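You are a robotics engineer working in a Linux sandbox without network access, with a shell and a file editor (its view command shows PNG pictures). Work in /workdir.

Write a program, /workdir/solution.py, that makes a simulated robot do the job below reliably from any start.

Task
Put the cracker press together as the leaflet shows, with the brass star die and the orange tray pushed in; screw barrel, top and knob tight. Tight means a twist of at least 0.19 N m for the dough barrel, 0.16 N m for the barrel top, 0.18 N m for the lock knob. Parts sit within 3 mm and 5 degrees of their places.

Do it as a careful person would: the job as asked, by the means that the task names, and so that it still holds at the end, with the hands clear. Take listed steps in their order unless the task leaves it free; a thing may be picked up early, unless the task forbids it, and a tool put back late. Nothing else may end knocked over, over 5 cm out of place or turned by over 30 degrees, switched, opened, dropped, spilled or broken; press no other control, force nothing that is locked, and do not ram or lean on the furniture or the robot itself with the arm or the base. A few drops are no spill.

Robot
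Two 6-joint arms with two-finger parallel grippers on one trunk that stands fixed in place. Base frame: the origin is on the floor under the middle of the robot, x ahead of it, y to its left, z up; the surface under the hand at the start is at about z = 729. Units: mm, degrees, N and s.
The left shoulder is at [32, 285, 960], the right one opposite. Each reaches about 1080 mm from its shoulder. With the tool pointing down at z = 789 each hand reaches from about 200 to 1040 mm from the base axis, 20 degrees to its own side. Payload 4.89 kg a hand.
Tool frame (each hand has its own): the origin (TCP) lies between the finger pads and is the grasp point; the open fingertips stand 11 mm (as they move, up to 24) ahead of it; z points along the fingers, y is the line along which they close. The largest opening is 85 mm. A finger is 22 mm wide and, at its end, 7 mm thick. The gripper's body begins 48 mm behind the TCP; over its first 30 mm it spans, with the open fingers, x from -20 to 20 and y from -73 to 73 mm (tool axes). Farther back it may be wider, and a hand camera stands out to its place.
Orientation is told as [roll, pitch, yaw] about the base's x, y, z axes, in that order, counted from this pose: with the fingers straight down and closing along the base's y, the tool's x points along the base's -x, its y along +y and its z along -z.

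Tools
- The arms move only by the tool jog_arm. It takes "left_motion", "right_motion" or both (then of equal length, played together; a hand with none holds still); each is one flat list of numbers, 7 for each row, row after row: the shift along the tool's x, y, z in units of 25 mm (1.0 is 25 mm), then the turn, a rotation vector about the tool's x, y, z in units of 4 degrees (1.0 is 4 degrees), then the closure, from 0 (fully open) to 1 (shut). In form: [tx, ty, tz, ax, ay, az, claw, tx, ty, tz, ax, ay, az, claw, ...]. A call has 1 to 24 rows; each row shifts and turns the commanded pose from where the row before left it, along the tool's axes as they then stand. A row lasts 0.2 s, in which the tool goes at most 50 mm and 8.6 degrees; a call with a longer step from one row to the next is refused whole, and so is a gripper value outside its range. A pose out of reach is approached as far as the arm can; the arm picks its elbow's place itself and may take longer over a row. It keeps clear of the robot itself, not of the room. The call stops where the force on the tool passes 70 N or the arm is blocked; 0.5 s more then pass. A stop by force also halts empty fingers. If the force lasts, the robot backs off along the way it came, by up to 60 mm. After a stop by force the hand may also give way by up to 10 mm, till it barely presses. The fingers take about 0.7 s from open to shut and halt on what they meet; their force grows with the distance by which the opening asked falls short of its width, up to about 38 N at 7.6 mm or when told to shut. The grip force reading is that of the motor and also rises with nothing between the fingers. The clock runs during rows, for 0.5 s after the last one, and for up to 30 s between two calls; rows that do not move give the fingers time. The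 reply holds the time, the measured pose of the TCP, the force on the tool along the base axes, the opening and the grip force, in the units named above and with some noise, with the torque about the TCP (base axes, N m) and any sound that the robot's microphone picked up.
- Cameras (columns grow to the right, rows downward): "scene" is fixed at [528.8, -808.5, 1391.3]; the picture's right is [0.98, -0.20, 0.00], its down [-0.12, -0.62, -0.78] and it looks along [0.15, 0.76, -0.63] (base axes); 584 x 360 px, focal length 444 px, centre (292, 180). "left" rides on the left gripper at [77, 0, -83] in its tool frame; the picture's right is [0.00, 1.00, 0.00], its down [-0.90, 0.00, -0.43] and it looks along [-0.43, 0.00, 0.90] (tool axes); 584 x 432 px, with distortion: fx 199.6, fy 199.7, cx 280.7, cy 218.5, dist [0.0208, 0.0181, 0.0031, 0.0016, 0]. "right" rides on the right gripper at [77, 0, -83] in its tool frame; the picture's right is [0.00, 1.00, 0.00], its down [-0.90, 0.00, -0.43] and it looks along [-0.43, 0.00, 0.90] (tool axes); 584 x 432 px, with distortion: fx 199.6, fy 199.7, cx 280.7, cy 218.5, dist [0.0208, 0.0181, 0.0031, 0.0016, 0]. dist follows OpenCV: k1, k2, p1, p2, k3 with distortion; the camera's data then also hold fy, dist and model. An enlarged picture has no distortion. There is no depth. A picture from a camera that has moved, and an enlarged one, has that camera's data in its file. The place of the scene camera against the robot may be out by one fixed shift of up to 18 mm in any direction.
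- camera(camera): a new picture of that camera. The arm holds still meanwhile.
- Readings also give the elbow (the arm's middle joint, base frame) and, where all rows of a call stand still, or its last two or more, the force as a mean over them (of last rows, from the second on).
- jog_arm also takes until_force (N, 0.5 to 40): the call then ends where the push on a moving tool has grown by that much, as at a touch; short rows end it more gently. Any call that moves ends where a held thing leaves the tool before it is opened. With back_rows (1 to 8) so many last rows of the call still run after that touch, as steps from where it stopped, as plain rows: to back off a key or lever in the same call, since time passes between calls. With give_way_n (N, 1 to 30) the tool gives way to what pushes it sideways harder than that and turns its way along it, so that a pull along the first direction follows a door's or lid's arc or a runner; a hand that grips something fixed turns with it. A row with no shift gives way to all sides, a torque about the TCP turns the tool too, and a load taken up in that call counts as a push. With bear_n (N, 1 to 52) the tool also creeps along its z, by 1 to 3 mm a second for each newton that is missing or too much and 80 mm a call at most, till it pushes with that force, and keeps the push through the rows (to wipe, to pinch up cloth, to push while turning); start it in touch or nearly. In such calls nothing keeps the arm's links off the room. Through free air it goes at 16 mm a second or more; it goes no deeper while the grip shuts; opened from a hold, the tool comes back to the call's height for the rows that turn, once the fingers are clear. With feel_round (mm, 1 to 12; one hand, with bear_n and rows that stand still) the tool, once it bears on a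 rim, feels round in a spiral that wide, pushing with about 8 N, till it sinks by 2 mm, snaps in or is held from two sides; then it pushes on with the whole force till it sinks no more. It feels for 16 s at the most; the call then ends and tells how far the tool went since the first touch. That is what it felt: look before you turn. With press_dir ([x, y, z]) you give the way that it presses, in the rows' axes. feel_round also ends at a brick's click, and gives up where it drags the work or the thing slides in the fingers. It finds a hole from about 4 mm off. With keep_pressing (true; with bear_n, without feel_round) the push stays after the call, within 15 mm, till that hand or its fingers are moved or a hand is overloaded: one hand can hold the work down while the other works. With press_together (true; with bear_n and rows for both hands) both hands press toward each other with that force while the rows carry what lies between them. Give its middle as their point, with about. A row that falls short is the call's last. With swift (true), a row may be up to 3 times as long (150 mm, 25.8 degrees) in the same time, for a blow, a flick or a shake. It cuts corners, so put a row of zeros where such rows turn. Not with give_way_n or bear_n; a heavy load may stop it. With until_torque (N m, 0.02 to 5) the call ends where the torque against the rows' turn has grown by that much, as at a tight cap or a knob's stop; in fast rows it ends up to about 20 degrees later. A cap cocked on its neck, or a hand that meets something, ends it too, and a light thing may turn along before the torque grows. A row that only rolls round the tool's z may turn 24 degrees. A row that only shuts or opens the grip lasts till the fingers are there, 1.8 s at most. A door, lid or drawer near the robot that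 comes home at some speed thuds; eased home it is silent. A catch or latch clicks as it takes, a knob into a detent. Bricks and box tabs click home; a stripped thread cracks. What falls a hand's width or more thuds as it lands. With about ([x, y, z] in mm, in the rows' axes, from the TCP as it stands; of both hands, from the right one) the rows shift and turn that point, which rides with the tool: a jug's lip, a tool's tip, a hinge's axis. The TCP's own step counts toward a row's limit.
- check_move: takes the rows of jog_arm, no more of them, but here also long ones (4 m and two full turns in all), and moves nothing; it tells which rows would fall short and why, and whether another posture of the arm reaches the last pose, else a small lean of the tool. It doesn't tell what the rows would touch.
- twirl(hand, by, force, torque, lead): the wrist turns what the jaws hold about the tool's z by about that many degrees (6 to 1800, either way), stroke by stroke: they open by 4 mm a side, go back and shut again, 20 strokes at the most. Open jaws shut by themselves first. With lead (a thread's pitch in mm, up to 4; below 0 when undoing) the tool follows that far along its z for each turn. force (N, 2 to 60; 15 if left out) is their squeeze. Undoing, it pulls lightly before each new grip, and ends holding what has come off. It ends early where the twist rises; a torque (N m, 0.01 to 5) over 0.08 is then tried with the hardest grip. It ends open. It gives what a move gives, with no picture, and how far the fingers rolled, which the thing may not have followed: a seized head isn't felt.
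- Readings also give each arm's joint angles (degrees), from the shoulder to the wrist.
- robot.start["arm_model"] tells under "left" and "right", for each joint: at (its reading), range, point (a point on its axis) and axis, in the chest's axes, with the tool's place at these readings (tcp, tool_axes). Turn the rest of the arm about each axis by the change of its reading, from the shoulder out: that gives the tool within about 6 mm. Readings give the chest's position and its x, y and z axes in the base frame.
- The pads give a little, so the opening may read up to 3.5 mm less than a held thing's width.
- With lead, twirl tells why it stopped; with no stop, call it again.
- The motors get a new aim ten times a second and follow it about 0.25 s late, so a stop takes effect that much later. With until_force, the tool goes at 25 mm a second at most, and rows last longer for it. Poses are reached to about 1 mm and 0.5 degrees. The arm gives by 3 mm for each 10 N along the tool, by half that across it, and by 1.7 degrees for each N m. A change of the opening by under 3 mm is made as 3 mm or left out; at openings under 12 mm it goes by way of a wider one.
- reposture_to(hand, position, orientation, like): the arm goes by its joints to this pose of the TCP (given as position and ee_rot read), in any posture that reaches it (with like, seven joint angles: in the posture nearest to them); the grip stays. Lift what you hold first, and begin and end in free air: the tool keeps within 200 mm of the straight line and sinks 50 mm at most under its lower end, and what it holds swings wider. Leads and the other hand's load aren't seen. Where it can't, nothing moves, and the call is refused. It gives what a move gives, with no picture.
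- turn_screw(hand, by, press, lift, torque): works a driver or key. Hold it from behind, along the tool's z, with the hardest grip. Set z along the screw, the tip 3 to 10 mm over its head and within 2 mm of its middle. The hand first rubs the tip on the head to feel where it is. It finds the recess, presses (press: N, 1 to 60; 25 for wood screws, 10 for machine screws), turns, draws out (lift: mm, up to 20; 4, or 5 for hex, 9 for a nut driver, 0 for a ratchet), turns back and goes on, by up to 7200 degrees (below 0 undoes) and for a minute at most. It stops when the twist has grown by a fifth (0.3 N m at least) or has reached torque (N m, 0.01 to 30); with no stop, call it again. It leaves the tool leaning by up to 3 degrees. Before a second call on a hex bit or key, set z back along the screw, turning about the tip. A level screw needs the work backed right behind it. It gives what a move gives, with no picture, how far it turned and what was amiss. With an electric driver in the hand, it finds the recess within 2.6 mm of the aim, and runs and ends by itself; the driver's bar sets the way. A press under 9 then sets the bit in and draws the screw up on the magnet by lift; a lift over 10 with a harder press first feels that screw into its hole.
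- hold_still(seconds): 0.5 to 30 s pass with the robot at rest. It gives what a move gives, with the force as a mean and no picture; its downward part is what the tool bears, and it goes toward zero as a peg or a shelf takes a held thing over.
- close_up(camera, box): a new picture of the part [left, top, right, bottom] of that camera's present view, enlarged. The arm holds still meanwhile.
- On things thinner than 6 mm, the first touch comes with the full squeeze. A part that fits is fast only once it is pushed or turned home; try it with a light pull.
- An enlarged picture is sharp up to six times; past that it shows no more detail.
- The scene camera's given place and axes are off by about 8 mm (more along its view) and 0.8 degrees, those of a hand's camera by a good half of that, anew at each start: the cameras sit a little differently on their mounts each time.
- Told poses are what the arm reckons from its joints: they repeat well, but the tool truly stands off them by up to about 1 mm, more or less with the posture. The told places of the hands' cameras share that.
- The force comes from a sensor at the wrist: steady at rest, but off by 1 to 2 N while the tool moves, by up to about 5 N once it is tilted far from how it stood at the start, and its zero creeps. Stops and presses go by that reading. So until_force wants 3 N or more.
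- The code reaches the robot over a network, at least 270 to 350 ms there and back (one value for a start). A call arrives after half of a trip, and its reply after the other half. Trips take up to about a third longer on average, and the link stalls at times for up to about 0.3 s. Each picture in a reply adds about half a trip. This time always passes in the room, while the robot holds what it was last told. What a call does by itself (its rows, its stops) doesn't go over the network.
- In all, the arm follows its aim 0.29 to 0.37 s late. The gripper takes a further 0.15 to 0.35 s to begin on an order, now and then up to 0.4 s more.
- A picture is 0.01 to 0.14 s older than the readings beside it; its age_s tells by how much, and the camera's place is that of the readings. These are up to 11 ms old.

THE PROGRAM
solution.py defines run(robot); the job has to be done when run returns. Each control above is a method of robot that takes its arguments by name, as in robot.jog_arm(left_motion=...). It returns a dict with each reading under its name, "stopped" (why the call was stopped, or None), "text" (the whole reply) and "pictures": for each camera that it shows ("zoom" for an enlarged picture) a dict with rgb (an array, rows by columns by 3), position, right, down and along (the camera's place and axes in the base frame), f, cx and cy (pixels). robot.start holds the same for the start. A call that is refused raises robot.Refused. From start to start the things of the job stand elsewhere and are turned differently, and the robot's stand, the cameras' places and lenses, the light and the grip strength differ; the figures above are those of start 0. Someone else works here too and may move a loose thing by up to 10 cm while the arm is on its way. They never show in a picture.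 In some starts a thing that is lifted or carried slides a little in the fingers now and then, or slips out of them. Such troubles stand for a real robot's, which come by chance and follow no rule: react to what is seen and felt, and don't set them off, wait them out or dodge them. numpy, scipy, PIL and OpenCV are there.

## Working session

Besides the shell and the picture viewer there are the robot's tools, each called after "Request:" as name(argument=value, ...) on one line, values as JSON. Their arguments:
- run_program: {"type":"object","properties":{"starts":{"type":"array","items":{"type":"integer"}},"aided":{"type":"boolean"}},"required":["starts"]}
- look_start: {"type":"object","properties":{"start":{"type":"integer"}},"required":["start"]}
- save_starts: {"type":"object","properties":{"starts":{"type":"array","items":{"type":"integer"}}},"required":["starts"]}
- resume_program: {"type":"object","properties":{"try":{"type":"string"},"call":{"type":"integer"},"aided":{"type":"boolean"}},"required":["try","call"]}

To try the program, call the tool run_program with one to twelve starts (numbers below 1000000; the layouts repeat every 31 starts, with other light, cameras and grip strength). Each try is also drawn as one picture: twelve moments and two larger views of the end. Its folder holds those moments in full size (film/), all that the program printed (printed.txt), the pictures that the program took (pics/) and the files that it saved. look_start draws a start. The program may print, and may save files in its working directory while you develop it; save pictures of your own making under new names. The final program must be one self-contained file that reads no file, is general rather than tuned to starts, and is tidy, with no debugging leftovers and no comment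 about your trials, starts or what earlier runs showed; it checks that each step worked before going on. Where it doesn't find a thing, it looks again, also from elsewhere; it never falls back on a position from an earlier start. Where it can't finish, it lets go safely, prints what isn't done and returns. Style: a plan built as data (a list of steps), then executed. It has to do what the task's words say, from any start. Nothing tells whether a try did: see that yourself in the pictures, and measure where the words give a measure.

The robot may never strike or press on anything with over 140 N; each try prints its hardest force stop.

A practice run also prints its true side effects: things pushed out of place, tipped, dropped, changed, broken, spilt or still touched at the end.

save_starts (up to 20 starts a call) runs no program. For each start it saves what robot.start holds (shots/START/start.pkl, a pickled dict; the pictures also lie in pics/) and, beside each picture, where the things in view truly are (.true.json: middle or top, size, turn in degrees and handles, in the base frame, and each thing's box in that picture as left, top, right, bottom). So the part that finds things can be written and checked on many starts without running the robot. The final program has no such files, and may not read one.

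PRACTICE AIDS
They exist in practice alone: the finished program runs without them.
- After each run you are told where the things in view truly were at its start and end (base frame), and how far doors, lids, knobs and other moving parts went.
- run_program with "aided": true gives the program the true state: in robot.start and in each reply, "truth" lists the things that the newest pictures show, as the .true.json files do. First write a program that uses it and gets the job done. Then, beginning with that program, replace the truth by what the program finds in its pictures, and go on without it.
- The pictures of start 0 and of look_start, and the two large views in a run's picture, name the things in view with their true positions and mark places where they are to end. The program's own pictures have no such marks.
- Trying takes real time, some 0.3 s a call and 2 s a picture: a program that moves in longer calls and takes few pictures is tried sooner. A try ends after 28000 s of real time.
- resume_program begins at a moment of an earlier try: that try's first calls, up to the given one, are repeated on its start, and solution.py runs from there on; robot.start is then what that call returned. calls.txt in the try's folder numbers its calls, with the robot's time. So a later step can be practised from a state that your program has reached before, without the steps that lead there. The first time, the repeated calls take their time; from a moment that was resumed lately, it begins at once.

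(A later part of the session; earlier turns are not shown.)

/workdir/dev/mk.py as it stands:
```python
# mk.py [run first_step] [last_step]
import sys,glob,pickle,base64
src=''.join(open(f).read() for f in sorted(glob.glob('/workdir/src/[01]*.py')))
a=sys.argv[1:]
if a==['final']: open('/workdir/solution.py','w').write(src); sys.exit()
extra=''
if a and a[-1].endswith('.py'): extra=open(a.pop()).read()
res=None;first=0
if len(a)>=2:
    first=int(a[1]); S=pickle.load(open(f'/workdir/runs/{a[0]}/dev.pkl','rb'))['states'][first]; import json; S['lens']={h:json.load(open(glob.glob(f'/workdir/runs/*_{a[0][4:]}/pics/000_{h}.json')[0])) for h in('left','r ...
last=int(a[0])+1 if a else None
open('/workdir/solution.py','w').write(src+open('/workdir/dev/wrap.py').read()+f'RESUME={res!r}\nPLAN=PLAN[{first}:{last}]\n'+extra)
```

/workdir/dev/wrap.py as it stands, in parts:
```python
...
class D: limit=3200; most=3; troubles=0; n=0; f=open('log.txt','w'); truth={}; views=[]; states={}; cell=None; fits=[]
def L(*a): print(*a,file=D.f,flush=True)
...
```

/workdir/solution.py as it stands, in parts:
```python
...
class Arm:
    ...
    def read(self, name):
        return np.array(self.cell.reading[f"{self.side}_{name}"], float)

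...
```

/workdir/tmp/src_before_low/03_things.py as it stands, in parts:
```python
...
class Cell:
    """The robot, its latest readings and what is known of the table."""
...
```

```bash
cd /workdir && python - <<'EOF'
import glob,re,collections,numpy as np
Q=collections.defaultdict(list)
for f in sorted(glob.glob('runs/05[3-6]*/log.txt')):
    prev=None
    for l in open(f):
        m=re.match(r'\s+#\d+ (\w+) ([a-z ]+) q ([\d.]+)',l)
        if m:
            k=(m.group(1),m.group(2)); q=float(m.group(3)); s=f.split('start')[1].split('/')[0]
            if k==prev and k[0] in('pin_down','measure_load'): Q[k][-1]=max(Q[k][-1],(q,s))
            elif not(k==prev and k[0]=='take'): Q[k].append((q,s))
            prev=k
        else: prev=None
for k,v in sorted(Q.items()):
    v=sorted(v)
    if v[0][0]<0.56: print(*k,len(v),'med',v[len(v)//2][0],' '.join(f'{q}@{s}' for q,s in v[:7] if q<0.6))
EOF
```

```text
anchor_views stand 261 med 0.78 0.34@10 0.43@10 0.52@219 0.55@219 0.55@219 0.56@218 0.56@219
find_shank plunger 23 med 0.67 0.51@235 0.56@219 0.58@231
measure_load knob 44 med 0.73 0.52@27
measure_load plunger 56 med 0.71 0.51@224
pin_down knob 39 med 0.71 0.03@220 0.05@220 0.06@223 0.09@220 0.1@220 0.11@22 0.13@223
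pin_down plunger 36 med 0.77 0.32@228
pin_down stand 448 med 0.8 0.05@218 0.2@219
pin_down star die 31 med 0.91 0.14@29 0.17@225 0.17@225 0.18@225 0.19@225
pin_down top 31 med 0.88 0.03@217 0.16@230 0.24@27
search knob 55 med 0.34 0.05@220 0.05@220 0.05@220 0.07@220 0.08@220 0.09@220 0.09@220
search stand 26 med 0.63 0.49@220 0.53@222 0.55@27 0.56@26 0.57@219 0.57@225 0.58@217
search star die 38 med 0.74 0.08@225 0.08@225 0.1@225 0.1@225 0.1@225 0.1@225 0.12@225
take knob 29 med 0.73 0.3@22 0.32@22 0.51@220 0.53@22 0.53@230 0.53@232 0.54@28
take stand 25 med 0.86 0.08@219
take star die 26 med 0.91 0.03@29
take top 28 med 0.85 0.03@217 0.06@27 0.07@230 0.52@10 0.56@229
take tray 28 med 0.87 0.52@231
take_stock handle 4 med 0.74 0.15@235
take_stock knob 7 med 0.72 0.02@220 0.04@22 0.04@223
take_stock plunger 3 med 0.56 0.13@228 0.56@225
take_stock star die 2 med 0.75 0.02@225
take_stock tray 1 med 0.16 0.16@231
```

```bash
cd /workdir && grep -n 'take knob\|pin_down knob\|!!' runs/053_start22/log.txt | sed 's/  */ /g' | cut -c1-140 | awk '!(/pin_down/ && p){print} {p=/pin_down/}' | tail -12; cat dev/see.py; grep -n 'pin_down plunger q 0.32' runs/055_start228/log.txt | head -2 | cut -c1-150
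```

```text
557: #169 take knob q 0.32 [ 679.2 -561. 12.1] tilt 180.0 yaw 1.2 err [ 0.2 -1. 0.1] true tilt 180 yaw -99.0
558:!! the knob is no longer where it was
570: #173 pin_down knob q 0.60 [ 679. -560.5 11.6] tilt 179.7 yaw 1.1 err [-0. -0.5 -0.4] true tilt 180 yaw -99.0
576: #176 take knob q 0.30 [ 679. -560.9 10.6] tilt 180.0 yaw 0.8 err [-0. -0.9 -1.4] true tilt 180 yaw -99.0
577:!! the knob is no longer where it was
590: #180 pin_down knob q 0.57 [ 679. -560.7 11.6] tilt 179.4 yaw 0.3 err [ 0. -0.7 -0.4] true tilt 180 yaw -99.0
596: #183 take knob q 0.53 [ 679.4 -561.1 12. ] tilt 180.0 yaw 2.0 err [ 0.4 -1.1 0. ] true tilt 180 yaw -99.0
597: #184 take knob q 0.54 [ 679.3 -561. 10.8] tilt 179.9 yaw 2.0 err [ 0.3 -1. -1.2] true tilt 180 yaw -99.0
611: #186 pin_down knob q 0.84 [852.8 -0.9 14.6] tilt 90.2 yaw 179.8 err [-0.2 -0.9 0.6] true tilt 90 yaw 0.0
619: #189 take knob q 0.70 [852.3 -0.7 14.2] tilt 90.2 yaw 179.8 err [-0.7 -0.7 0.2] true tilt 90 yaw 0.0
620: #190 take knob q 0.83 [852.4 -0.7 14.4] tilt 90.2 yaw 179.9 err [-0.6 -0.7 0.4] true tilt 90 yaw 0.0
831:!! None
exec(open('/workdir/dev/off.py').read())
class Run:
    def __init__(s,name): s.D=pickle.load(open(f'/workdir/runs/{name}/dev.pkl','rb')); s.fits=s.D['fits']
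    def cell(s,S,cell=None):
        cell=cell or Cell(Fake(S['reading'])); cell.reading=S['reading']; cell.table,cell.left_wall=S['table'],S['wall']
        for n,(o,c) in S['things'].items():
            t=cell.things[n]; t.offset=o; t.carrier=None if c is None else cell.things.get(c) or cell.arms[c=='right']
        for arm,d in zip(cell.arms,S['arms']):
            arm.__dict__.update(d); arm.load=next((t for t in cell.things.values() if t.carrier is arm),None); arm.span=arm.read('width')
        return cell
    def views(s,ids):
        cell=None; vs=[]
        for i in ids:
            e=s.D['views'][i]; cell=s.cell(e['state'],cell); rgb=cv2.imdecode(e['pic']['rgb'],1)[...,::-1].copy()
            v=View(dict(e['pic'],rgb=rgb),cell.arms[e['side']=='right']); v.rgb=rgb; v.truth=e['truth']; vs.append(v)
        return cell,vs
    def fit(s,k):
        f=s.fits[k]; cell,vs=s.views([i for i,_ in f['views']])
        for v,(_,c) in zip(vs,f['views']): v.camera=c
        return cell,vs,cell.things[f['name']],f
if __name__=='__main__':
    ims=[]; size=int(os.environ.get('S',300))
    for a in sys.argv[1:]:
        if 'start' in a: R=Run(a); continue
        cell,vs,th,f=R.fit(int(a))
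        for v in vs[:4]:
            im=overlay(v,[] if 'RAW' in os.environ else [(th,f['pose'])]) if 'FULL' in os.environ else crop(v,th,f['pose'],size)
            cv2.putText(im,f"{a} {f['q']:.2f}",(3,14),0,0.5,(255,0,255)); ims.append(im)
    grid(ims,cols=int(os.environ.get('C',5)))
299:   #95 pin_down plunger q 0.32 [686.7 108.1  26.2] tilt 105.7 yaw 52.7 err [-8.3  6.1 15.4] true tilt 97 yaw -53.0
```

```bash
cd /workdir && python dev/mk.py final && awk 'length>120{print FILENAME": "FNR}' solution.py; python -m pyflakes solution.py 2>&1 | head; python - <<'EOF'
import ast,re,collections
s=open('/workdir/solution.py').read(); t=ast.parse(s)
names=collections.Counter(re.findall(r'[A-Za-z_]\w*',re.sub(r'(?s)""".*?"""|#[^\n]*','',s)))
defs=[n.name for n in ast.walk(t) if isinstance(n,(ast.FunctionDef,ast.ClassDef))]+[x.id for n in ast.walk(t) for x in ast.walk(n) if isinstance(x,ast.Name) and isinstance(x.ctx,ast.Store)]+[x.attr for x in ast.walk(t) if isinstance(x,ast.Attribute) and isinstance(x.ctx,ast.Store)]
print({d for d in defs if names[d]<2})
for f in ast.walk(t):
    if isinstance(f,ast.FunctionDef):
        loads={x.id for x in ast.walk(f) if isinstance(x,ast.Name) and isinstance(x.ctx,ast.Load)}
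        st={x.id for x in ast.walk(f) if isinstance(x,ast.Name) and isinstance(x.ctx,ast.Store)}|{a.arg for a in f.args.args}
        if st-loads-{'_','self'}: print(f.name,st-loads-{'_','self'})
print(re.findall(r'\bopen\(|truth|pickle|sleep|print\(',s), len(s.split('\n')))
print([m.start() and s[:m.start()].count('\n') for m in re.finditer(r'(?<!\n)\n\n# -----',s)])
EOF
```

```text
python3.13: No module named pyflakes
{'run'}
['print(', 'print('] 1954
[10, 113, 351, 1107, 1308, 1898]
```

```bash
cd /workdir && python - <<'EOF'
s=open('dev/mk.py').read()
s=s.replace("if a==['final']:","import re; src=re.sub(r'\\n+(# -{20})',r'\\n\\n\\n\\1',src)\nif a==['final']:")
open('dev/mk.py','w').write(s)
EOF
python dev/mk.py final && python -c "import solution" && cp solution.py tmp/final_v2.py && md5sum solution.py
```

```text
2439ac8982b83b5fdb293bc108a4b15e  solution.py
```

Request:
run_program(starts=[236,237,238,239,240,241,242,243,244,245,246,247])

```text
start 236: the program ran to its end; ended at 1796 s after 690 calls; force stops 0; side effects: none; picture: runs/057_start236/film.png
truly, at the start (base frame, mm): press stand middle [815.0, 44.0, 784.0], turned 4.0 degrees; catch tray middle [832.0, 372.0, 754.0], turned -170.0 degrees; star die middle [624.0, 124.0, 749.0], turned -24.0 degrees; plunger middle [698.0, 162.0, 812.0], turned 164.0 degrees; plunger handle middle [674.0, -306.0, 752.0], turned 84.0 degrees; dough barrel middle [935.0, -258.0, 772.0], turned 150.0 degrees; barrel top middle [862.0, -136.0, 757.0], turned -14.0 degrees; lock knob middle [808.0, -213.0, 755.0], turned 96.0 degrees; ribbon die middle [652.0, 288.0, 753.0], turned -59.0 degrees; press parts board middle [746.0, 252.0, 742.0], turned -84.0 degrees; press parts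 board middle [819.0, -224.0, 742.0], turned -87.0 degrees
truly, at the end (base frame, mm): press stand middle [759.0, 44.0, 784.0], turned 5.0 degrees; catch tray middle [760.0, 45.0, 759.0], turned -175.0 degrees; star die middle [758.0, 64.0, 833.0], turned 62.0 degrees; plunger middle [758.0, 64.0, 905.0], turned 3.0 degrees; plunger handle middle [758.0, 64.0, 951.0], turned 3.0 degrees; dough barrel middle [758.0, 64.0, 869.0], turned -166.0 degrees; barrel top middle [758.0, 64.0, 918.0], turned -58.0 degrees; lock knob middle [758.0, 64.0, 968.0], turned -178.0 degrees; ribbon die middle [652.0, 288.0, 753.0], turned -59.0 degrees
truly, parts that move: brown mailer left inner wall turns from 90 (shut) to 0 (open) degrees: 0 at the start, 0 to 0 on the way, 0 at the end; brown mailer left wall top turns from 90 (shut) to 0 (open) degrees: 0 at the start, 0 to 0 on the way, 0 at the end; brown mailer left front ear turns from 90 (shut) to 0 (open) degrees: -0 at the start, -0 to -0 on the way, -0 at the end; brown mailer left outer wall turns from 90 (shut) to 0 (open) degrees: 0 at the start, 0 to 0 on the way, 0 at the end; brown mailer left back ear turns from 90 (shut) to 0 (open) degrees: 0 at the start, 0 to 0 on the way, 0 at the end; brown mailer left lid wing turns from 90 (shut) to 0 (open) degrees: 0 at the start, 0 to 0 on the way, 0 at the end; brown mailer front wall turns from 90 (shut) to 0 (open) degrees: 0 at the start, 0 to 0 on the way, 0 at the end
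put the handle on the shank: the handle slipped out of the fingers
The press is assembled.

start 237: the program ran to its end; ended at 1768 s after 662 calls; force stops 0; side effects: none; picture: runs/057_start237/film.png
truly, at the start (base frame, mm): press stand middle [871.0, 52.0, 767.0], turned -26.0 degrees; catch tray middle [881.0, 376.0, 737.0], turned -33.0 degrees; star die middle [730.0, 176.0, 734.0], turned -68.0 degrees; plunger middle [942.0, 267.0, 794.0], turned 13.0 degrees; plunger handle middle [709.0, -62.0, 737.0], turned 86.0 degrees; dough barrel middle [911.0, -186.0, 751.0], turned -14.0 degrees; barrel top middle [709.0, -259.0, 738.0], turned -105.0 degrees; lock knob middle [912.0, -83.0, 737.0], turned 102.0 degrees; ribbon die middle [718.0, 326.0, 735.0], turned -69.0 degrees; press parts board middle [777.0, -154.0, 725.0], turned -94.0 degrees; press parts board middle [805.0, 275.0, 725.0], turned -94.0 degrees; brown mailer left inner wall middle [717.0, -467.0, 722.0], turned to 0.0 degrees (shut 90.0, open 0.0)
truly, at the end (base frame, mm): press stand middle [817.0, 70.0, 767.0], turned -11.0 degrees; catch tray middle [817.0, 71.0, 742.0], turned -11.0 degrees; star die middle [820.0, 89.0, 815.0], turned -71.0 degrees; plunger middle [821.0, 90.0, 887.0], turned -102.0 degrees; plunger handle middle [821.0, 89.0, 934.0], turned -12.0 degrees; dough barrel middle [820.0, 89.0, 852.0], turned 178.0 degrees; barrel top middle [820.0, 89.0, 901.0], turned 43.0 degrees; lock knob middle [821.0, 90.0, 950.0], turned -132.0 degrees; brown mailer left front ear middle [626.0, -523.0, 722.0], turned to -0.0 degrees (shut 90.0, open 0.0); ribbon die middle [718.0, 326.0, 735.0], turned -69.0 degrees
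truly, parts that move: brown mailer left inner wall turns from 90 (shut) to 0 (open) degrees: 0 at the start, 0 to 0 on the way, 0 at the end; brown mailer left front ear turns from 90 (shut) to 0 (open) degrees: -0 at the start, -0 to -0 on the way, -0 at the end; brown mailer left wall top turns from 90 (shut) to 0 (open) degrees: 0 at the start, 0 to 0 on the way, 0 at the end; brown mailer left outer wall turns from 90 (shut) to 0 (open) degrees: 0 at the start, 0 to 0 on the way, 0 at the end; brown mailer left back ear turns from 90 (shut) to 0 (open) degrees: 0 at the start, 0 to 0 on the way, 0 at the end; brown mailer left lid wing turns from 90 (shut) to 0 (open) degrees: 0 at the start, 0 to 0 on the way, 0 at the end; brown mailer lid turns from 90 (shut) to 0 (open) degrees: -0 at the start, -0 to -0 on the way, -0 at the end
The press is assembled.

start 238: the program ran to its end; ended at 1652 s after 625 calls; force stops 0; side effects: none; picture: runs/057_start238/film.png
truly, at the start (base frame, mm): press stand middle [779.0, 24.0, 781.0], turned -89.0 degrees; catch tray middle [822.0, 304.0, 752.0], turned -120.0 degrees; star die middle [556.0, 115.0, 746.0], turned -178.0 degrees; plunger middle [658.0, 177.0, 808.0], turned -31.0 degrees; plunger handle middle [632.0, -229.0, 751.0], turned 35.0 degrees; dough barrel middle [863.0, -264.0, 769.0], turned -17.0 degrees; barrel top middle [694.0, -322.0, 753.0], turned -107.0 degrees; lock knob middle [855.0, -91.0, 743.0], turned -176.0 degrees; ribbon die middle [614.0, 253.0, 749.0], turned -64.0 degrees; press parts board middle [705.0, 210.0, 739.0], turned -89.0 degrees; press parts board middle [768.0, -213.0, 739.0], turned -86.0 degrees; brown mailer left inner wall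 middle [678.0, -526.0, 736.0], turned to 0.0 degrees (shut 90.0, open 0.0)
truly, at the end (base frame, mm): press stand middle [779.0, 24.0, 781.0], turned -90.0 degrees; catch tray middle [780.0, 24.0, 756.0], turned 90.0 degrees; star die middle [799.0, 25.0, 829.0], turned -90.0 degrees; plunger middle [799.0, 24.0, 901.0], turned -1.0 degrees; plunger handle middle [799.0, 24.0, 948.0], turned 89.0 degrees; dough barrel middle [799.0, 25.0, 866.0], turned 170.0 degrees; barrel top middle [799.0, 25.0, 915.0], turned 48.0 degrees; lock knob middle [799.0, 24.0, 964.0], turned 60.0 degrees; ribbon die middle [614.0, 253.0, 749.0], turned -64.0 degrees
truly, parts that move: brown mailer left inner wall turns from 90 (shut) to 0 (open) degrees: 0 at the start, 0 to 0 on the way, 0 at the end; brown mailer left wall top turns from 90 (shut) to 0 (open) degrees: 0 at the start, 0 to 0 on the way, 0 at the end; brown mailer left outer wall turns from 90 (shut) to 0 (open) degrees: 0 at the start, 0 to 0 on the way, 0 at the end; brown mailer left back ear turns from 90 (shut) to 0 (open) degrees: 0 at the start, 0 to 0 on the way, 0 at the end; brown mailer left lid wing turns from 90 (shut) to 0 (open) degrees: 0 at the start, 0 to 0 on the way, 0 at the end; brown mailer lid turns from 90 (shut) to 0 (open) degrees: -0 at the start, -0 to -0 on the way, -0 at the end; brown mailer left front ear turns from 90 (shut) to 0 (open) degrees: -0 at the start, -0 to -0 on the way, -0 at the end
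The press is assembled.

start 239: the program ran to its end; ended at 1778 s after 658 calls; force stops 0; side effects: none; picture: runs/057_start239/film.png
truly, at the start (base frame, mm): press stand middle [876.0, 24.0, 775.0], turned 88.0 degrees; catch tray middle [951.0, 325.0, 746.0], turned 39.0 degrees; star die middle [885.0, 174.0, 744.0], turned 97.0 degrees; plunger middle [960.0, 196.0, 803.0], turned -124.0 degrees; plunger handle middle [692.0, -93.0, 745.0], turned -1.0 degrees; dough barrel middle [893.0, -152.0, 763.0], turned -149.0 degrees; barrel top middle [703.0, -225.0, 748.0], turned 174.0 degrees; lock knob middle [778.0, -244.0, 746.0], turned 150.0 degrees; ribbon die middle [761.0, 299.0, 744.0], turned -70.0 degrees; press parts board middle [786.0, -203.0, 733.0], turned -100.0 degrees; press parts board middle [847.0, 247.0, 733.0], turned -95.0 degrees; brown mailer left inner wall middle [694.0, -510.0, 731.0], turned to 0.0 degrees (shut 90.0, open 0.0); brown mailer left wall top middle [690.0, -540.0, 731.0], turned to 0.0 degrees (shut 90.0, open 0.0); brown mailer left front ear middle [600.0, -562.0, 731.0], turned to -0.0 degrees (shut 90.0, open 0.0); brown mailer left outer wall middle [687.0, -569.0, 731.0], turned to 0.0 degrees (shut 90.0, open 0.0)
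truly, at the end (base frame, mm): press stand middle [706.0, 50.0, 775.0], turned 100.0 degrees; catch tray middle [705.0, 50.0, 750.0], turned -80.0 degrees; star die middle [686.0, 46.0, 824.0], turned 100.0 degrees; plunger middle [686.0, 47.0, 896.0], turned -80.0 degrees; plunger handle middle [687.0, 47.0, 942.0], turned 98.0 degrees; dough barrel middle [686.0, 46.0, 860.0], turned -165.0 degrees; barrel top middle [686.0, 46.0, 909.0], turned 31.0 degrees; lock knob middle [686.0, 47.0, 959.0], turned -28.0 degrees
truly, parts that move: brown mailer left inner wall turns from 90 (shut) to 0 (open) degrees: 0 at the start, 0 to 0 on the way, 0 at the end; brown mailer left wall top turns from 90 (shut) to 0 (open) degrees: 0 at the start, 0 to 0 on the way, 0 at the end; brown mailer left front ear turns from 90 (shut) to 0 (open) degrees: -0 at the start, -0 to -0 on the way, -0 at the end; brown mailer left outer wall turns from 90 (shut) to 0 (open) degrees: 0 at the start, 0 to 0 on the way, 0 at the end; brown mailer left back ear turns from 90 (shut) to 0 (open) degrees: 0 at the start, 0 to 0 on the way, 0 at the end; brown mailer left lid wing turns from 90 (shut) to 0 (open) degrees: 0 at the start, 0 to 0 on the way, 0 at the end; brown mailer back wall turns from 90 (shut) to 0 (open) degrees: -0 at the start, -0 to -0 on the way, -0 at the end
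The press is assembled.

start 240: the program ran to its end; ended at 1749 s after 651 calls; force stops 0; side effects: none; picture: runs/057_start240/film.png
truly, at the start (base frame, mm): press stand middle [773.0, 56.0, 768.0], turned -72.0 degrees; catch tray middle [901.0, 359.0, 739.0], turned -127.0 degrees; star die middle [804.0, 254.0, 737.0], turned -157.0 degrees; plunger middle [920.0, 183.0, 796.0], turned -54.0 degrees; plunger handle middle [668.0, -234.0, 737.0], turned -108.0 degrees; dough barrel middle [957.0, -144.0, 752.0], turned -15.0 degrees; barrel top middle [835.0, -209.0, 741.0], turned 21.0 degrees; lock knob middle [874.0, -129.0, 739.0], turned 39.0 degrees; press parts board middle [815.0, -214.0, 726.0], turned -77.0 degrees; ribbon die middle [732.0, 327.0, 737.0], turned -67.0 degrees
truly, at the end (base frame, mm): press stand middle [773.0, 56.0, 768.0], turned -72.0 degrees; catch tray middle [774.0, 55.0, 743.0], turned -72.0 degrees; star die middle [792.0, 61.0, 817.0], turned -132.0 degrees; plunger middle [792.0, 61.0, 889.0], turned 17.0 degrees; plunger handle middle [793.0, 61.0, 935.0], turned 107.0 degrees; dough barrel middle [792.0, 62.0, 853.0], turned 172.0 degrees; barrel top middle [792.0, 62.0, 902.0], turned -28.0 degrees; lock knob middle [792.0, 61.0, 952.0], turned -32.0 degrees
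truly, parts that move: brown mailer left inner wall turns from 90 (shut) to 0 (open) degrees: 0 at the start, 0 to 0 on the way, 0 at the end; brown mailer left front ear turns from 90 (shut) to 0 (open) degrees: -0 at the start, -0 to -0 on the way, -0 at the end; brown mailer left wall top turns from 90 (shut) to 0 (open) degrees: 0 at the start, 0 to 0 on the way, 0 at the end; brown mailer left outer wall turns from 90 (shut) to 0 (open) degrees: 0 at the start, 0 to 0 on the way, 0 at the end; brown mailer left back ear turns from 90 (shut) to 0 (open) degrees: 0 at the start, 0 to 0 on the way, 0 at the end; brown mailer left lid wing turns from 90 (shut) to 0 (open) degrees: 0 at the start, 0 to 0 on the way, 0 at the end; brown mailer lid turns from 90 (shut) to 0 (open) degrees: -0 at the start, -0 to -0 on the way, -0 at the end; brown mailer back wall turns from 90 (shut) to 0 (open) degrees: -0 at the start, -0 to -0 on the way, -0 at the end
set the top on the barrel: the top is no longer where it was
The press is assembled.

start 241: the program ran to its end; ended at 1769 s after 657 calls; force stops 0; side effects: none; picture: runs/057_start241/film.png
truly, at the start (base frame, mm): press stand middle [760.0, 33.0, 772.0], turned -6.0 degrees; catch tray middle [860.0, 360.0, 743.0], turned 41.0 degrees; star die middle [776.0, 254.0, 740.0], turned -52.0 degrees; plunger middle [879.0, 209.0, 799.0], turned -118.0 degrees; plunger handle middle [675.0, -262.0, 741.0], turned -81.0 degrees; dough barrel middle [733.0, -123.0, 759.0], turned -8.0 degrees; barrel top middle [788.0, -209.0, 745.0], turned -140.0 degrees; lock knob middle [567.0, -189.0, 738.0], turned -37.0 degrees; press parts board middle [718.0, -162.0, 730.0], turned -96.0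 degrees; ribbon die middle [706.0, 345.0, 740.0], turned -74.0 degrees; press parts board middle [787.0, 286.0, 730.0], turned -99.0 degrees; brown mailer left inner wall middle [634.0, -482.0, 727.0], turned to 0.0 degrees (shut 90.0, open 0.0); brown mailer left wall top middle [631.0, -512.0, 727.0], turned to 0.0 degrees (shut 90.0, open 0.0); brown mailer left front ear middle [541.0, -535.0, 727.0], turned to -0.0 degrees (shut 90.0, open 0.0); brown mailer left outer wall middle [628.0, -541.0, 727.0], turned to 0.0 degrees (shut 90.0, open 0.0)
truly, at the end (base frame, mm): press stand middle [660.0, 40.0, 772.0], turned -5.0 degrees; catch tray middle [659.0, 41.0, 747.0], turned 175.0 degrees; star die middle [662.0, 60.0, 820.0], turned -65.0 degrees; plunger middle [662.0, 59.0, 892.0], turned 83.0 degrees; plunger handle middle [662.0, 59.0, 939.0], turned 174.0 degrees; dough barrel middle [661.0, 60.0, 857.0], turned 116.0 degrees; barrel top middle [661.0, 60.0, 906.0], turned 124.0 degrees; lock knob middle [662.0, 59.0, 955.0], turned -149.0 degrees; brown mailer left front ear middle [541.0, -535.0, 727.0], turned to -0.0 degrees (shut 90.0, open 0.0); brown mailer left inner wall middle [634.0, -482.0, 727.0], turned to 0.0 degrees (shut 90.0, open 0.0); ribbon die middle [706.0, 345.0, 740.0], turned -74.0 degrees; brown mailer left wall top middle [631.0, -512.0, 727.0], turned to 0.0 degrees (shut 90.0, open 0.0)
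truly, parts that move: brown mailer left inner wall turns from 90 (shut) to 0 (open) degrees: 0 at the start, 0 to 0 on the way, 0 at the end; brown mailer left wall top turns from 90 (shut) to 0 (open) degrees: 0 at the start, 0 to 0 on the way, 0 at the end; brown mailer left front ear turns from 90 (shut) to 0 (open) degrees: -0 at the start, -0 to -0 on the way, -0 at the end; brown mailer left outer wall turns from 90 (shut) to 0 (open) degrees: 0 at the start, 0 to 0 on the way, 0 at the end; brown mailer left back ear turns from 90 (shut) to 0 (open) degrees: 0 at the start, 0 to 0 on the way, 0 at the end; brown mailer left lid wing turns from 90 (shut) to 0 (open) degrees: 0 at the start, 0 to 0 on the way, 0 at the end; brown mailer back wall turns from 90 (shut) to 0 (open) degrees: -0 at the start, -0 to -0 on the way, -0 at the end
The press is assembled.

start 242: the program ran to its end; ended at 1776 s after 664 calls; force stops 0; side effects: none; picture: runs/057_start242/film.png
truly, at the start (base frame, mm): press stand middle [671.0, -25.0, 767.0], turned 94.0 degrees; catch tray middle [731.0, 314.0, 738.0], turned 120.0 degrees; star die middle [737.0, 163.0, 735.0], turned -42.0 degrees; plunger middle [932.0, 312.0, 732.0], turned -82.0 degrees; plunger handle middle [600.0, -218.0, 737.0], turned 132.0 degrees; dough barrel middle [786.0, -361.0, 752.0], turned -160.0 degrees; barrel top middle [753.0, -236.0, 740.0], turned 133.0 degrees; lock knob middle [601.0, -337.0, 734.0], turned -126.0 degrees; ribbon die middle [618.0, 273.0, 735.0], turned -60.0 degrees; press parts board middle [712.0, 236.0, 725.0], turned -85.0 degrees; brown mailer left inner wall middle [632.0, -546.0, 722.0], turned to 0.0 degrees (shut 90.0,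 open 0.0); press parts board middle [738.0, -256.0, 725.0], turned -102.0 degrees; brown mailer left wall top middle [630.0, -575.0, 722.0], turned to 0.0 degrees (shut 90.0, open 0.0); brown mailer left outer wall middle [629.0, -605.0, 722.0], turned to 0.0 degrees (shut 90.0, open 0.0); brown mailer left front ear middle [542.0, -603.0, 722.0], turned to -0.0 degrees (shut 90.0, open 0.0); brown mailer left back ear middle [715.0, -613.0, 722.0], turned to 0.0 degrees (shut 90.0, open 0.0)
truly, at the end (base frame, mm): press stand middle [671.0, -25.0, 767.0], turned 94.0 degrees; catch tray middle [670.0, -24.0, 742.0], turned 94.0 degrees; star die middle [652.0, -26.0, 815.0], turned 34.0 degrees; plunger middle [651.0, -25.0, 887.0], turned 94.0 degrees; plunger handle middle [651.0, -25.0, 934.0], turned 94.0 degrees; dough barrel middle [651.0, -26.0, 852.0], turned -164.0 degrees; barrel top middle [651.0, -26.0, 901.0], turned 164.0 degrees; lock knob middle [651.0, -25.0, 950.0], turned -41.0 degrees; ribbon die middle [618.0, 273.0, 735.0], turned -60.0 degrees
truly, parts that move: brown mailer left inner wall turns from 90 (shut) to 0 (open) degrees: 0 at the start, 0 to 0 on the way, 0 at the end; brown mailer left wall top turns from 90 (shut) to 0 (open) degrees: 0 at the start, 0 to 0 on the way, 0 at the end; brown mailer left outer wall turns from 90 (shut) to 0 (open) degrees: 0 at the start, 0 to 0 on the way, 0 at the end; brown mailer left front ear turns from 90 (shut) to 0 (open) degrees: -0 at the start, -0 to -0 on the way, -0 at the end; brown mailer left back ear turns from 90 (shut) to 0 (open) degrees: 0 at the start, 0 to 0 on the way, 0 at the end; brown mailer left lid wing turns from 90 (shut) to 0 (open) degrees: 0 at the start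, 0 to 0 on the way, 0 at the end; brown mailer lid turns from 90 (shut) to 0 (open) degrees: -0 at the start, -0 to -0 on the way, -0 at the end; brown mailer back wall turns from 90 (shut) to 0 (open) degrees: -0 at the start, -0 to -0 on the way, -0 at the end
The press is assembled.

start 243: the program ran to its end; ended at 1987 s after 724 calls; force stops 0; side effects: none; picture: runs/057_start243/film.png
truly, at the start (base frame, mm): press stand middle [866.0, 5.0, 775.0], turned 153.0 degrees; catch tray middle [862.0, 303.0, 746.0], turned 40.0 degrees; star die middle [726.0, 169.0, 744.0], turned 0.0 degrees; plunger middle [821.0, 183.0, 803.0], turned -172.0 degrees; plunger handle middle [933.0, -160.0, 745.0], turned -177.0 degrees; dough barrel middle [961.0, -215.0, 759.0], turned 66.0 degrees; barrel top middle [677.0, -124.0, 747.0], turned 63.0 degrees; lock knob middle [852.0, -332.0, 741.0], turned 98.0 degrees; ribbon die middle [679.0, 275.0, 744.0], turned -68.0 degrees; press parts board middle [766.0, 225.0, 733.0], turned -93.0 degrees; press parts board middle [804.0, -217.0, 733.0], turned -93.0 degrees
truly, at the end (base frame, mm): press stand middle [802.0, 0.0, 775.0], turned 155.0 degrees; catch tray middle [801.0, 0.0, 750.0], turned 154.0 degrees; star die middle [793.0, -18.0, 824.0], turned 160.0 degrees; plunger middle [793.0, -18.0, 896.0], turned 145.0 degrees; plunger handle middle [793.0, -18.0, 942.0], turned -26.0 degrees; dough barrel middle [793.0, -18.0, 860.0], turned 22.0 degrees; barrel top middle [793.0, -18.0, 909.0], turned -35.0 degrees; lock knob middle [793.0, -18.0, 959.0], turned -165.0 degrees; ribbon die middle [679.0, 275.0, 744.0], turned -68.0 degrees
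truly, parts that move: brown mailer left inner wall turns from 90 (shut) to 0 (open) degrees: 0 at the start, 0 to 0 on the way, 0 at the end; brown mailer left wall top turns from 90 (shut) to 0 (open) degrees: 0 at the start, 0 to 0 on the way, 0 at the end; brown mailer left front ear turns from 90 (shut) to 0 (open) degrees: -0 at the start, -0 to -0 on the way, -0 at the end; brown mailer left back ear turns from 90 (shut) to 0 (open) degrees: 0 at the start, 0 to 0 on the way, 0 at the end; brown mailer left lid wing turns from 90 (shut) to 0 (open) degrees: 0 at the start, 0 to 0 on the way, 0 at the end; brown mailer left outer wall turns from 90 (shut) to 0 (open) degrees: 0 at the start, 0 to 0 on the way, 0 at the end; brown mailer lid turns from 90 (shut) to 0 (open) degrees: -0 at the start, -0 to -0 on the way, -0 at the end; brown mailer back wall turns from 90 (shut) to 0 (open) degrees: -0 at the start, -0 to -0 on the way, -0 at the end
The press is assembled.

start 244: the program ran to its end; ended at 1677 s after 653 calls; force stops 0; side effects: none; picture: runs/057_start244/film.png
truly, at the start (base frame, mm): press stand middle [897.0, 138.0, 770.0], turned -99.0 degrees; catch tray middle [889.0, 458.0, 741.0], turned 139.0 degrees; star die middle [715.0, 279.0, 736.0], turned -105.0 degrees; plunger middle [904.0, 342.0, 797.0], turned 46.0 degrees; plunger handle middle [998.0, -71.0, 732.0], turned 91.0 degrees; dough barrel middle [710.0, 0.0, 754.0], turned -119.0 degrees; barrel top middle [834.0, -94.0, 743.0], turned -17.0 degrees; lock knob middle [781.0, 15.0, 740.0], turned -106.0 degrees; press parts board middle [838.0, -78.0, 728.0], turned -87.0 degrees; brown mailer left inner wall middle [818.0, -393.0,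 725.0], turned to 0.0 degrees (shut 90.0, open 0.0); brown mailer left wall top middle [820.0, -422.0, 725.0], turned to 0.0 degrees (shut 90.0, open 0.0); brown mailer left front ear middle [736.0, -461.0, 725.0], turned to -0.0 degrees (shut 90.0, open 0.0); ribbon die middle [737.0, 386.0, 738.0], turned -46.0 degrees; brown mailer left outer wall middle [822.0, -452.0, 725.0], turned to 0.0 degrees (shut 90.0, open 0.0)
truly, at the end (base frame, mm): press stand middle [824.0, 138.0, 770.0], turned -96.0 degrees; catch tray middle [825.0, 138.0, 745.0], turned 85.0 degrees; star die middle [845.0, 136.0, 818.0], turned 24.0 degrees; plunger middle [844.0, 136.0, 890.0], turned 83.0 degrees; plunger handle middle [844.0, 136.0, 937.0], turned -97.0 degrees; dough barrel middle [844.0, 136.0, 855.0], turned -173.0 degrees; barrel top middle [844.0, 136.0, 904.0], turned -8.0 degrees; lock knob middle [844.0, 136.0, 953.0], turned -175.0 degrees
truly, parts that move: brown mailer left inner wall turns from 90 (shut) to 0 (open) degrees: 0 at the start, 0 to 0 on the way, 0 at the end; brown mailer left wall top turns from 90 (shut) to 0 (open) degrees: 0 at the start, 0 to 0 on the way, 0 at the end; brown mailer left front ear turns from 90 (shut) to 0 (open) degrees: -0 at the start, -0 to -0 on the way, -0 at the end; brown mailer left outer wall turns from 90 (shut) to 0 (open) degrees: 0 at the start, 0 to 0 on the way, 0 at the end; brown mailer left back ear turns from 90 (shut) to 0 (open) degrees: 0 at the start, 0 to 0 on the way, 0 at the end; brown mailer left lid wing turns from 90 (shut) to 0 (open) degrees: 0 at the start, 0 to 0 on the way, 0 at the end; brown mailer back wall turns from 90 (shut) to 0 (open) degrees: -0 at the start, -0 to -0 on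 the way, -0 at the end; brown mailer lid turns from 90 (shut) to 0 (open) degrees: -0 at the start, -0 to -0 on the way, -0 at the end
The press is assembled.

start 245: the program ran to its end; ended at 1734 s after 662 calls; force stops 0; side effects: none; picture: runs/057_start245/film.png
truly, at the start (base frame, mm): press stand middle [740.0, -70.0, 785.0], turned -84.0 degrees; catch tray middle [843.0, 224.0, 756.0], turned 55.0 degrees; star die middle [882.0, 33.0, 750.0], turned 149.0 degrees; plunger middle [729.0, 92.0, 812.0], turned -84.0 degrees; plunger handle middle [583.0, -369.0, 755.0], turned -119.0 degrees; dough barrel middle [898.0, -314.0, 764.0], turned -20.0 degrees; barrel top middle [724.0, -384.0, 758.0], turned 116.0 degrees; lock knob middle [776.0, -271.0, 755.0], turned -13.0 degrees; ribbon die middle [658.0, 197.0, 753.0], turned -73.0 degrees; press parts board middle [741.0, 140.0, 743.0], turned -98.0 degrees; brown mailer left inner wall middle [661.0, -589.0, 740.0], turned to 0.0 degrees (shut 90.0, open 0.0); brown mailer left front ear middle [571.0, -648.0, 740.0], turned to -0.0 degrees (shut 90.0, open 0.0); brown mailer left wall top middle [659.0, -619.0, 740.0], turned to 0.0 degrees (shut 90.0, open 0.0); brown mailer left outer wall middle [658.0, -648.0, 740.0], turned to 0.0 degrees (shut 90.0, open 0.0); press parts board middle [708.0, -287.0, 743.0], turned -97.0 degrees
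truly, at the end (base frame, mm): press stand middle [740.0, -70.0, 785.0], turned -84.0 degrees; catch tray middle [741.0, -71.0, 760.0], turned -84.0 degrees; star die middle [760.0, -67.0, 833.0], turned 156.0 degrees; plunger middle [760.0, -68.0, 905.0], turned -175.0 degrees; plunger handle middle [760.0, -68.0, 952.0], turned -85.0 degrees; dough barrel middle [760.0, -68.0, 870.0], turned 180.0 degrees; barrel top middle [760.0, -68.0, 919.0], turned -107.0 degrees; lock knob middle [760.0, -68.0, 968.0], turned 59.0 degrees; ribbon die middle [658.0, 197.0, 753.0], turned -73.0 degrees; press parts board middle [708.0, -287.0, 743.0], turned -97.0 degrees
truly, parts that move: brown mailer left inner wall turns from 90 (shut) to 0 (open) degrees: 0 at the start, 0 to 0 on the way, 0 at the end; brown mailer left front ear turns from 90 (shut) to 0 (open) degrees: -0 at the start, -0 to -0 on the way, -0 at the end; brown mailer left wall top turns from 90 (shut) to 0 (open) degrees: 0 at the start, 0 to 0 on the way, 0 at the end; brown mailer left outer wall turns from 90 (shut) to 0 (open) degrees: 0 at the start, 0 to 0 on the way, 0 at the end; brown mailer left lid wing turns from 90 (shut) to 0 (open) degrees: 0 at the start, 0 to 0 on the way, 0 at the end; brown mailer left back ear turns from 90 (shut) to 0 (open) degrees: 0 at the start, 0 to 0 on the way, 0 at the end; brown mailer tuck flap turns from 90 (shut) to 0 (open) degrees: -0 at the start, -0 to -0 on the way, -0 at the end; brown mailer back wall turns from 90 (shut) to 0 (open) degrees: -0 at the start, -0 to -0 on the way, -0 at the end
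set the barrel on the ring: the barrel has slid in the fingers
The press is assembled.

start 246: the program ran to its end; ended at 1922 s after 703 calls; force stops 0; side effects: none; picture: runs/057_start246/film.png
truly, at the start (base frame, mm): press stand middle [660.0, -10.0, 778.0], turned -8.0 degrees; catch tray middle [715.0, 269.0, 749.0], turned 10.0 degrees; star die middle [851.0, 91.0, 743.0], turned -149.0 degrees; plunger middle [835.0, 230.0, 805.0], turned 108.0 degrees; plunger handle middle [604.0, -295.0, 748.0], turned 92.0 degrees; dough barrel middle [839.0, -233.0, 764.0], turned -4.0 degrees; barrel top middle [698.0, -205.0, 751.0], turned 85.0 degrees; lock knob middle [640.0, -135.0, 748.0], turned 154.0 degrees; ribbon die middle [610.0, 238.0, 746.0], turned -63.0 degrees; press parts board middle [702.0, 196.0, 736.0], turned -88.0 degrees; press parts board middle [718.0, -223.0, 736.0], turned -84.0 degrees
truly, at the end (base frame, mm): press stand middle [644.0, -10.0, 778.0], turned -8.0 degrees; catch tray middle [644.0, -9.0, 753.0], turned 173.0 degrees; star die middle [647.0, 10.0, 826.0], turned -128.0 degrees; plunger middle [646.0, 10.0, 898.0], turned -8.0 degrees; plunger handle middle [646.0, 10.0, 945.0], turned -9.0 degrees; dough barrel middle [647.0, 10.0, 863.0], turned -104.0 degrees; barrel top middle [647.0, 10.0, 912.0], turned -22.0 degrees; lock knob middle [646.0, 10.0, 961.0], turned -169.0 degrees; ribbon die middle [610.0, 238.0, 746.0], turned -63.0 degrees
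truly, parts that move: brown mailer left inner wall turns from 90 (shut) to 0 (open) degrees: 0 at the start, 0 to 0 on the way, 0 at the end; brown mailer left wall top turns from 90 (shut) to 0 (open) degrees: 0 at the start, 0 to 0 on the way, 0 at the end; brown mailer left lid wing turns from 90 (shut) to 0 (open) degrees: 0 at the start, 0 to 0 on the way, 0 at the end; brown mailer left outer wall turns from 90 (shut) to 0 (open) degrees: 0 at the start, 0 to 0 on the way, 0 at the end; brown mailer left back ear turns from 90 (shut) to 0 (open) degrees: 0 at the start, 0 to 0 on the way, 0 at the end; brown mailer left front ear turns from 90 (shut) to 0 (open) degrees: -0 at the start, -0 to -0 on the way, -0 at the end
The press is assembled.

start 247: the program ran to its end; ended at 1735 s after 649 calls; force stops 0; side effects: none; picture: runs/057_start247/film.png
truly, at the start (base frame, mm): press stand middle [872.0, -9.0, 782.0], turned -91.0 degrees; catch tray middle [882.0, 330.0, 753.0], turned 172.0 degrees; star die middle [782.0, 168.0, 751.0], turned 96.0 degrees; plunger middle [700.0, 127.0, 810.0], turned -169.0 degrees; plunger handle middle [668.0, -128.0, 752.0], turned -109.0 degrees; dough barrel middle [764.0, -225.0, 770.0], turned 113.0 degrees; barrel top middle [875.0, -299.0, 755.0], turned 70.0 degrees; lock knob middle [757.0, -318.0, 753.0], turned 50.0 degrees; ribbon die middle [691.0, 266.0, 751.0], turned -64.0 degrees; press parts board middle [782.0, 223.0, 740.0], turned -89.0 degrees; press parts board middle [787.0, -224.0, 740.0], turned -101.0 degrees
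truly, at the end (base frame, mm): press stand middle [757.0, 8.0, 782.0], turned -94.0 degrees; catch tray middle [757.0, 8.0, 757.0], turned 87.0 degrees; star die middle [777.0, 7.0, 831.0], turned -154.0 degrees; plunger middle [777.0, 7.0, 903.0], turned -92.0 degrees; plunger handle middle [777.0, 7.0, 949.0], turned -92.0 degrees; dough barrel middle [777.0, 7.0, 867.0], turned -170.0 degrees; barrel top middle [777.0, 7.0, 916.0], turned -13.0 degrees; lock knob middle [777.0, 7.0, 966.0], turned -72.0 degrees; ribbon die middle [691.0, 266.0, 751.0], turned -64.0 degrees
truly, parts that move: brown mailer left inner wall turns from 90 (shut) to 0 (open) degrees: 0 at the start, 0 to 0 on the way, 0 at the end; brown mailer left wall top turns from 90 (shut) to 0 (open) degrees: 0 at the start, 0 to 0 on the way, 0 at the end; brown mailer left front ear turns from 90 (shut) to 0 (open) degrees: -0 at the start, -0 to -0 on the way, -0 at the end; brown mailer left outer wall turns from 90 (shut) to 0 (open) degrees: 0 at the start, 0 to 0 on the way, 0 at the end; brown mailer left lid wing turns from 90 (shut) to 0 (open) degrees: 0 at the start, 0 to 0 on the way, 0 at the end; brown mailer left back ear turns from 90 (shut) to 0 (open) degrees: 0 at the start, 0 to 0 on the way, 0 at the end; brown mailer lid turns from 90 (shut) to 0 (open) degrees: -0 at the start, -0 to -0 on the way, -0 at the end; brown mailer back wall turns from 90 (shut) to 0 (open) degrees: -0 at the start, -0 to -0 on the way, -0 at the end
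The press is assembled.
```

```bash
cd /workdir && ls runs/057_start243; tail -130 runs/057_start243/calls.txt | head -75 | cut -c1-150
```

```text
calls.txt
film
film.png
pics
printed.txt
solution.py
595 1672.1 s jog_arm
596 1674.1 s jog_arm
597 1676.2 s jog_arm
598 1677.9 s jog_arm
599 1684.9 s jog_arm
600 1686.6 s jog_arm
601 1690.7 s jog_arm
602 1692.7 s jog_arm
603 1694.7 s jog_arm
604 1697.3 s jog_arm
605 1702.0 s jog_arm
606 1704.0 s jog_arm
607 1705.8 s jog_arm
608 1708.0 s jog_arm
609 1710.1 s jog_arm
610 1712.1 s jog_arm
611 1713.8 s jog_arm
612 1715.8 s jog_arm
613 1719.6 s jog_arm
614 1721.8 s jog_arm
615 1724.5 s jog_arm
616 1728.7 s jog_arm
617 1730.3 s jog_arm
618 1732.3 s jog_arm
619 1734.4 s jog_arm
620 1736.4 s jog_arm
621 1738.0 s jog_arm
622 1740.0 s jog_arm
623 1741.9 s jog_arm
624 1743.9 s jog_arm
625 1746.0 s jog_arm
626 1748.0 s jog_arm
627 1750.0 s jog_arm
628 1752.1 s jog_arm
629 1754.1 s jog_arm
630 1756.0 s jog_arm
631 1758.1 s jog_arm
632 1760.1 s jog_arm
633 1762.2 s jog_arm
634 1764.3 s jog_arm
635 1766.4 s jog_arm
636 1768.4 s jog_arm
637 1770.5 s jog_arm
638 1772.5 s jog_arm
639 1774.5 s jog_arm
640 1776.5 s jog_arm
641 1778.5 s jog_arm
642 1780.1 s jog_arm
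643 1782.5 s jog_arm
644 1784.5 s jog_arm
645 1786.6 s jog_arm
646 1788.4 s jog_arm
647 1790.5 s jog_arm
648 1792.5 s jog_arm
649 1794.6 s jog_arm
650 1796.6 s jog_arm
651 1798.6 s jog_arm
652 1800.6 s jog_arm
653 1802.7 s jog_arm
654 1804.7 s jog_arm
655 1806.8 s jog_arm
656 1808.9 s jog_arm
657 1810.9 s jog_arm
658 1813.0 s jog_arm
659 1815.0 s jog_arm
660 1817.1 s jog_arm
661 1819.1 s jog_arm
662 1821.2 s jog_arm
663 1823.2 s jog_arm
664 1825.2 s jog_arm
665 1827.2 s jog_arm
666 1829.3 s jog_arm
667 1830.9 s jog_arm
668 1833.5 s jog_arm
669 1835.1 s jog_arm
```

```bash
cd /workdir && W=150 bash dev/lg 056_start233 11 | grep -v '#' | tail -42
```

```text
545 1501s r <genexpr>.twist 5 [689.5 -79.7 246.] [0. 0.1 -74.9] F [-0.3 -0.4 -0.4] Tz 0.09 w 27.6 
546 1503s r <genexpr>.twist 5 [689.5 -79.7 246.] [-0.1 0.1 -79.9] F [0. -0.6 -0.7] Tz 0.1 w 27.6 
547 1505s r <genexpr>.twist 5 [689.7 -79.6 246.] [-0.2 0. -84.8] F [-0.7 -0.9 -0.8] Tz 0.11 w 27.6 
551 1513s r regrip.twist 5 [689.7 -79.6 248.4] [0.1 0.1 57.7] F [0. -0.3 -0.5] Tz 0.02 w 40.5 
552 1515s r clasp.grip 1 [689.7 -79.6 248.4] [0.1 0.1 57.7] F [0. -0.1 -0.4] Tz 0.01 w 27.9 37.5 
553 1517s r lift.glide 5 [689.8 -79.5 250.3] [0.1 0.1 57.7] F [0.2 -0.1 -1.9] Tz 0.02 w 27.9 
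554 1521s r lock_knob.spin 14 [689.9 -79. 250.2] [0.2 0. 137.5] F [0.3 0. -1.5] Tz 0.0 w 27.9 
555 1523s r lock_knob.spin 6 [689.7 -79.2 250.7] [0. 0. 127.5] F [0.2 -0.3 -2.5] Tz 0.02 w 27.9 
556 1526s r carry_out.lock_knob 8 [689.8 -79.2 248.5] [0. 0.1 127.5] F [-0.9 -0.8 7.1] Tz 0.02 w 27.9 8 
557 1529s r lock_knob.spin 24 [689.9 -79.4 248.4] [0. 0.1 95.1] F [0.1 -0.1 0.7] Tz 0.0 w 27.9 8 0.1  11 : TORQUE
561 1536s r regrip.twist 5 [689.9 -79.3 248.4] [0. 0.1 177.9] F [0.3 -0.4 -0.3] Tz 0.02 w 40.8 
562 1538s r clasp.grip 1 [689.8 -79.3 248.5] [0. 0.1 177.9] F [0.3 -0.3 -0.1] Tz 0.02 w 27.6 44.0 
563 1540s r draw_up.twist 5 [689.7 -79.2 248.5] [-0.1 0.1 175.1] F [-0.1 -0.3 -0.9] Tz 0.04 w 27.6 
564 1542s r draw_up.twist 5 [689.3 -79.5 248.5] [0.1 -0.1 166.7] F [-2.2 -2. -0.1] Tz 0.22 w 27.3 
565 1544s r draw_up.twist 5 [689.2 -79.5 248.3] [0.1 -0.1 159.] F [-0.6 -1.2 0.3] Tz 0.26 w 27.3 
566 1546s r draw_up.twist 5 [689.5 -79.6 248.3] [0.3 -0.1 151.2] F [-2.7 -2.3 0.7] Tz 0.32 w 27.3 
567 1548s r draw_up.twist 5 [689.5 -79.9 248.3] [0.3 -0.1 143.2] F [-3.6 -2.6 0.] Tz 0.4 w 27.3 
568 1550s r draw_up.twist 5 [689.4 -79.8 248.4] [0.4 0.2 135.6] F [-2.8 -4.5 0.8] Tz 0.48 w 27.3 
572 1558s r regrip.twist 5 [690.2 -79.4 248.4] [-0.2 0.1 177.1] F [0. -0.3 -0.9] Tz 0.02 w 39.9 
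573 1560s r clasp.grip 1 [690.2 -79.4 248.4] [-0.2 0.1 177.1] F [0.4 -0.1 -0.7] Tz 0.02 w 27.6 37.8 
574 1562s r draw_up.twist 5 [690.1 -79.6 248.4] [-0.2 0.1 174.9] F [-0.1 -0.8 -0.6] Tz 0.14 w 27.6 
575 1564s r draw_up.twist 5 [689.9 -79.4 248.4] [0. 0.2 166.9] F [1. -2.8 -0.3] Tz 0.15 w 27.6 
576 1566s r draw_up.twist 5 [689.9 -79.7 248.4] [-0.1 0.1 159.] F [0. -0.9 -0.6] Tz 0.15 w 27.6 
577 1568s r draw_up.twist 5 [689.7 -79.6 248.4] [-0.1 0.2 151.] F [0.7 -2.9 -0.5] Tz 0.16 w 27.6 
578 1570s r draw_up.twist 5 [690. -79.8 248.4] [0. 0.1 142.8] F [0.9 -3.5 0.2] Tz 0.17 w 27.3 
579 1572s r draw_up.twist 5 [689.3 -79.8 248.5] [0. 0.1 134.6] F [0.5 -3.4 0.] Tz 0.18 w 27.3 
580 1574s r draw_up.twist 5 [689.4 -79.8 248.5] [0.1 0.2 126.9] F [-1.3 -3.8 -0.2] Tz 0.21 w 27.3 
581 1576s r draw_up.twist 5 [689.5 -79.8 248.5] [0.2 0. 119.] F [-2.6 -2.4 1.] Tz 0.24 w 27.3 
582 1578s r draw_up.twist 5 [689. -79.9 248.5] [0. 0.1 111.] F [-1.2 -4.3 0.] Tz 0.25 w 27.3 
583 1580s r draw_up.twist 5 [689.2 -79.8 248.4] [0.2 0.1 103.1] F [-2.5 -2.7 -0.3] Tz 0.26 w 27.3 
584 1582s r draw_up.twist 5 [688.9 -80. 248.4] [0. 0. 95.] F [-3.6 -2.6 0.5] Tz 0.28 w 27.3 
585 1584s r draw_up.twist 5 [688.8 -79.8 248.4] [0. 0.1 86.8] F [-3.8 -3.4 0.5] Tz 0.28 w 26.7 
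586 1586s r draw_up.twist 5 [688.8 -79.9 248.5] [0. 0.2 78.8] F [-3.4 -2.8 0.5] Tz 0.31 w 27.3 
587 1588s r draw_up.twist 5 [688.6 -79.9 248.4] [0. 0.2 71.2] F [-3.3 -3. -0.1] Tz 0.32 w 27.3 
588 1590s r draw_up.twist 5 [688.6 -79.8 248.4] [0.1 0.1 63.2] F [-3.6 -2.8 -0.2] Tz 0.34 w 27.3 
589 1592s r draw_up.twist 5 [688.3 -79.7 248.4] [0. 0. 55.1] F [-3.6 -3.8 0.4] Tz 0.36 w 27.3 
590 1594s r draw_up.twist 5 [688.5 -79.5 248.4] [0. 0.2 47.1] F [-5. -3.5 0.9] Tz 0.4 w 27.3 
591 1596s r draw_up.twist 5 [688.2 -79.7 248.2] [0.1 0.1 39.1] F [-4.9 -2.4 -0.1] Tz 0.37 w 27.3 
592 1598s r draw_up.twist 5 [688.1 -79.6 248.1] [0.1 0.1 31.2] F [-4.3 -3.4 0.4] Tz 0.39 w 27.3 
593 1600s r draw_up.twist 5 [688.2 -79.6 248.1] [0.2 0.2 23.2] F [-5.3 -1.7 -0.2] Tz 0.46 w 27.6 
594 1603s r let_go.grip 1 [688.2 -79.5 248.1] [0.1 0.1 23.2] F [0. -0.2 -0.9] Tz 0.01 w 40.5 
596 1607s l let_go.grip 1 [648.6 -29.7 221.3] [-0.3 -69.8 -49.4] F [-2.2 2. -2.9] Tz -0.01 w 40.8 
```

```bash
cd /workdir && cat > dev/k1.py <<'EOF'
_c2=Cell.call
def call2(self,control,**k):
    r=_c2(self,control,**k); fr=[f.name for f in traceback.extract_stack()]
    if control=='jog_arm' and 'lock_knob' in fr and not {'turn_handle','confirm','__init__','steady_handle'}&set(fr) and ('regrip' not in fr or 'clasp' in fr):
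        t={t['name']:t for t in self.robot.camera(camera='scene').get('truth') or [] if 'centre' in t}; D.n+=1
        L('      T',*[f"{n.split()[-1]} {t[n].get('yaw')} z{t[n]['centre'][2]-self.table:.1f}" for n in('plunger','plunger handle','lock knob','star die') if n in t])
    return r
Cell.call=call2
EOF
python dev/mk.py 11 dev/k1.py
```

```text
(no output)
```

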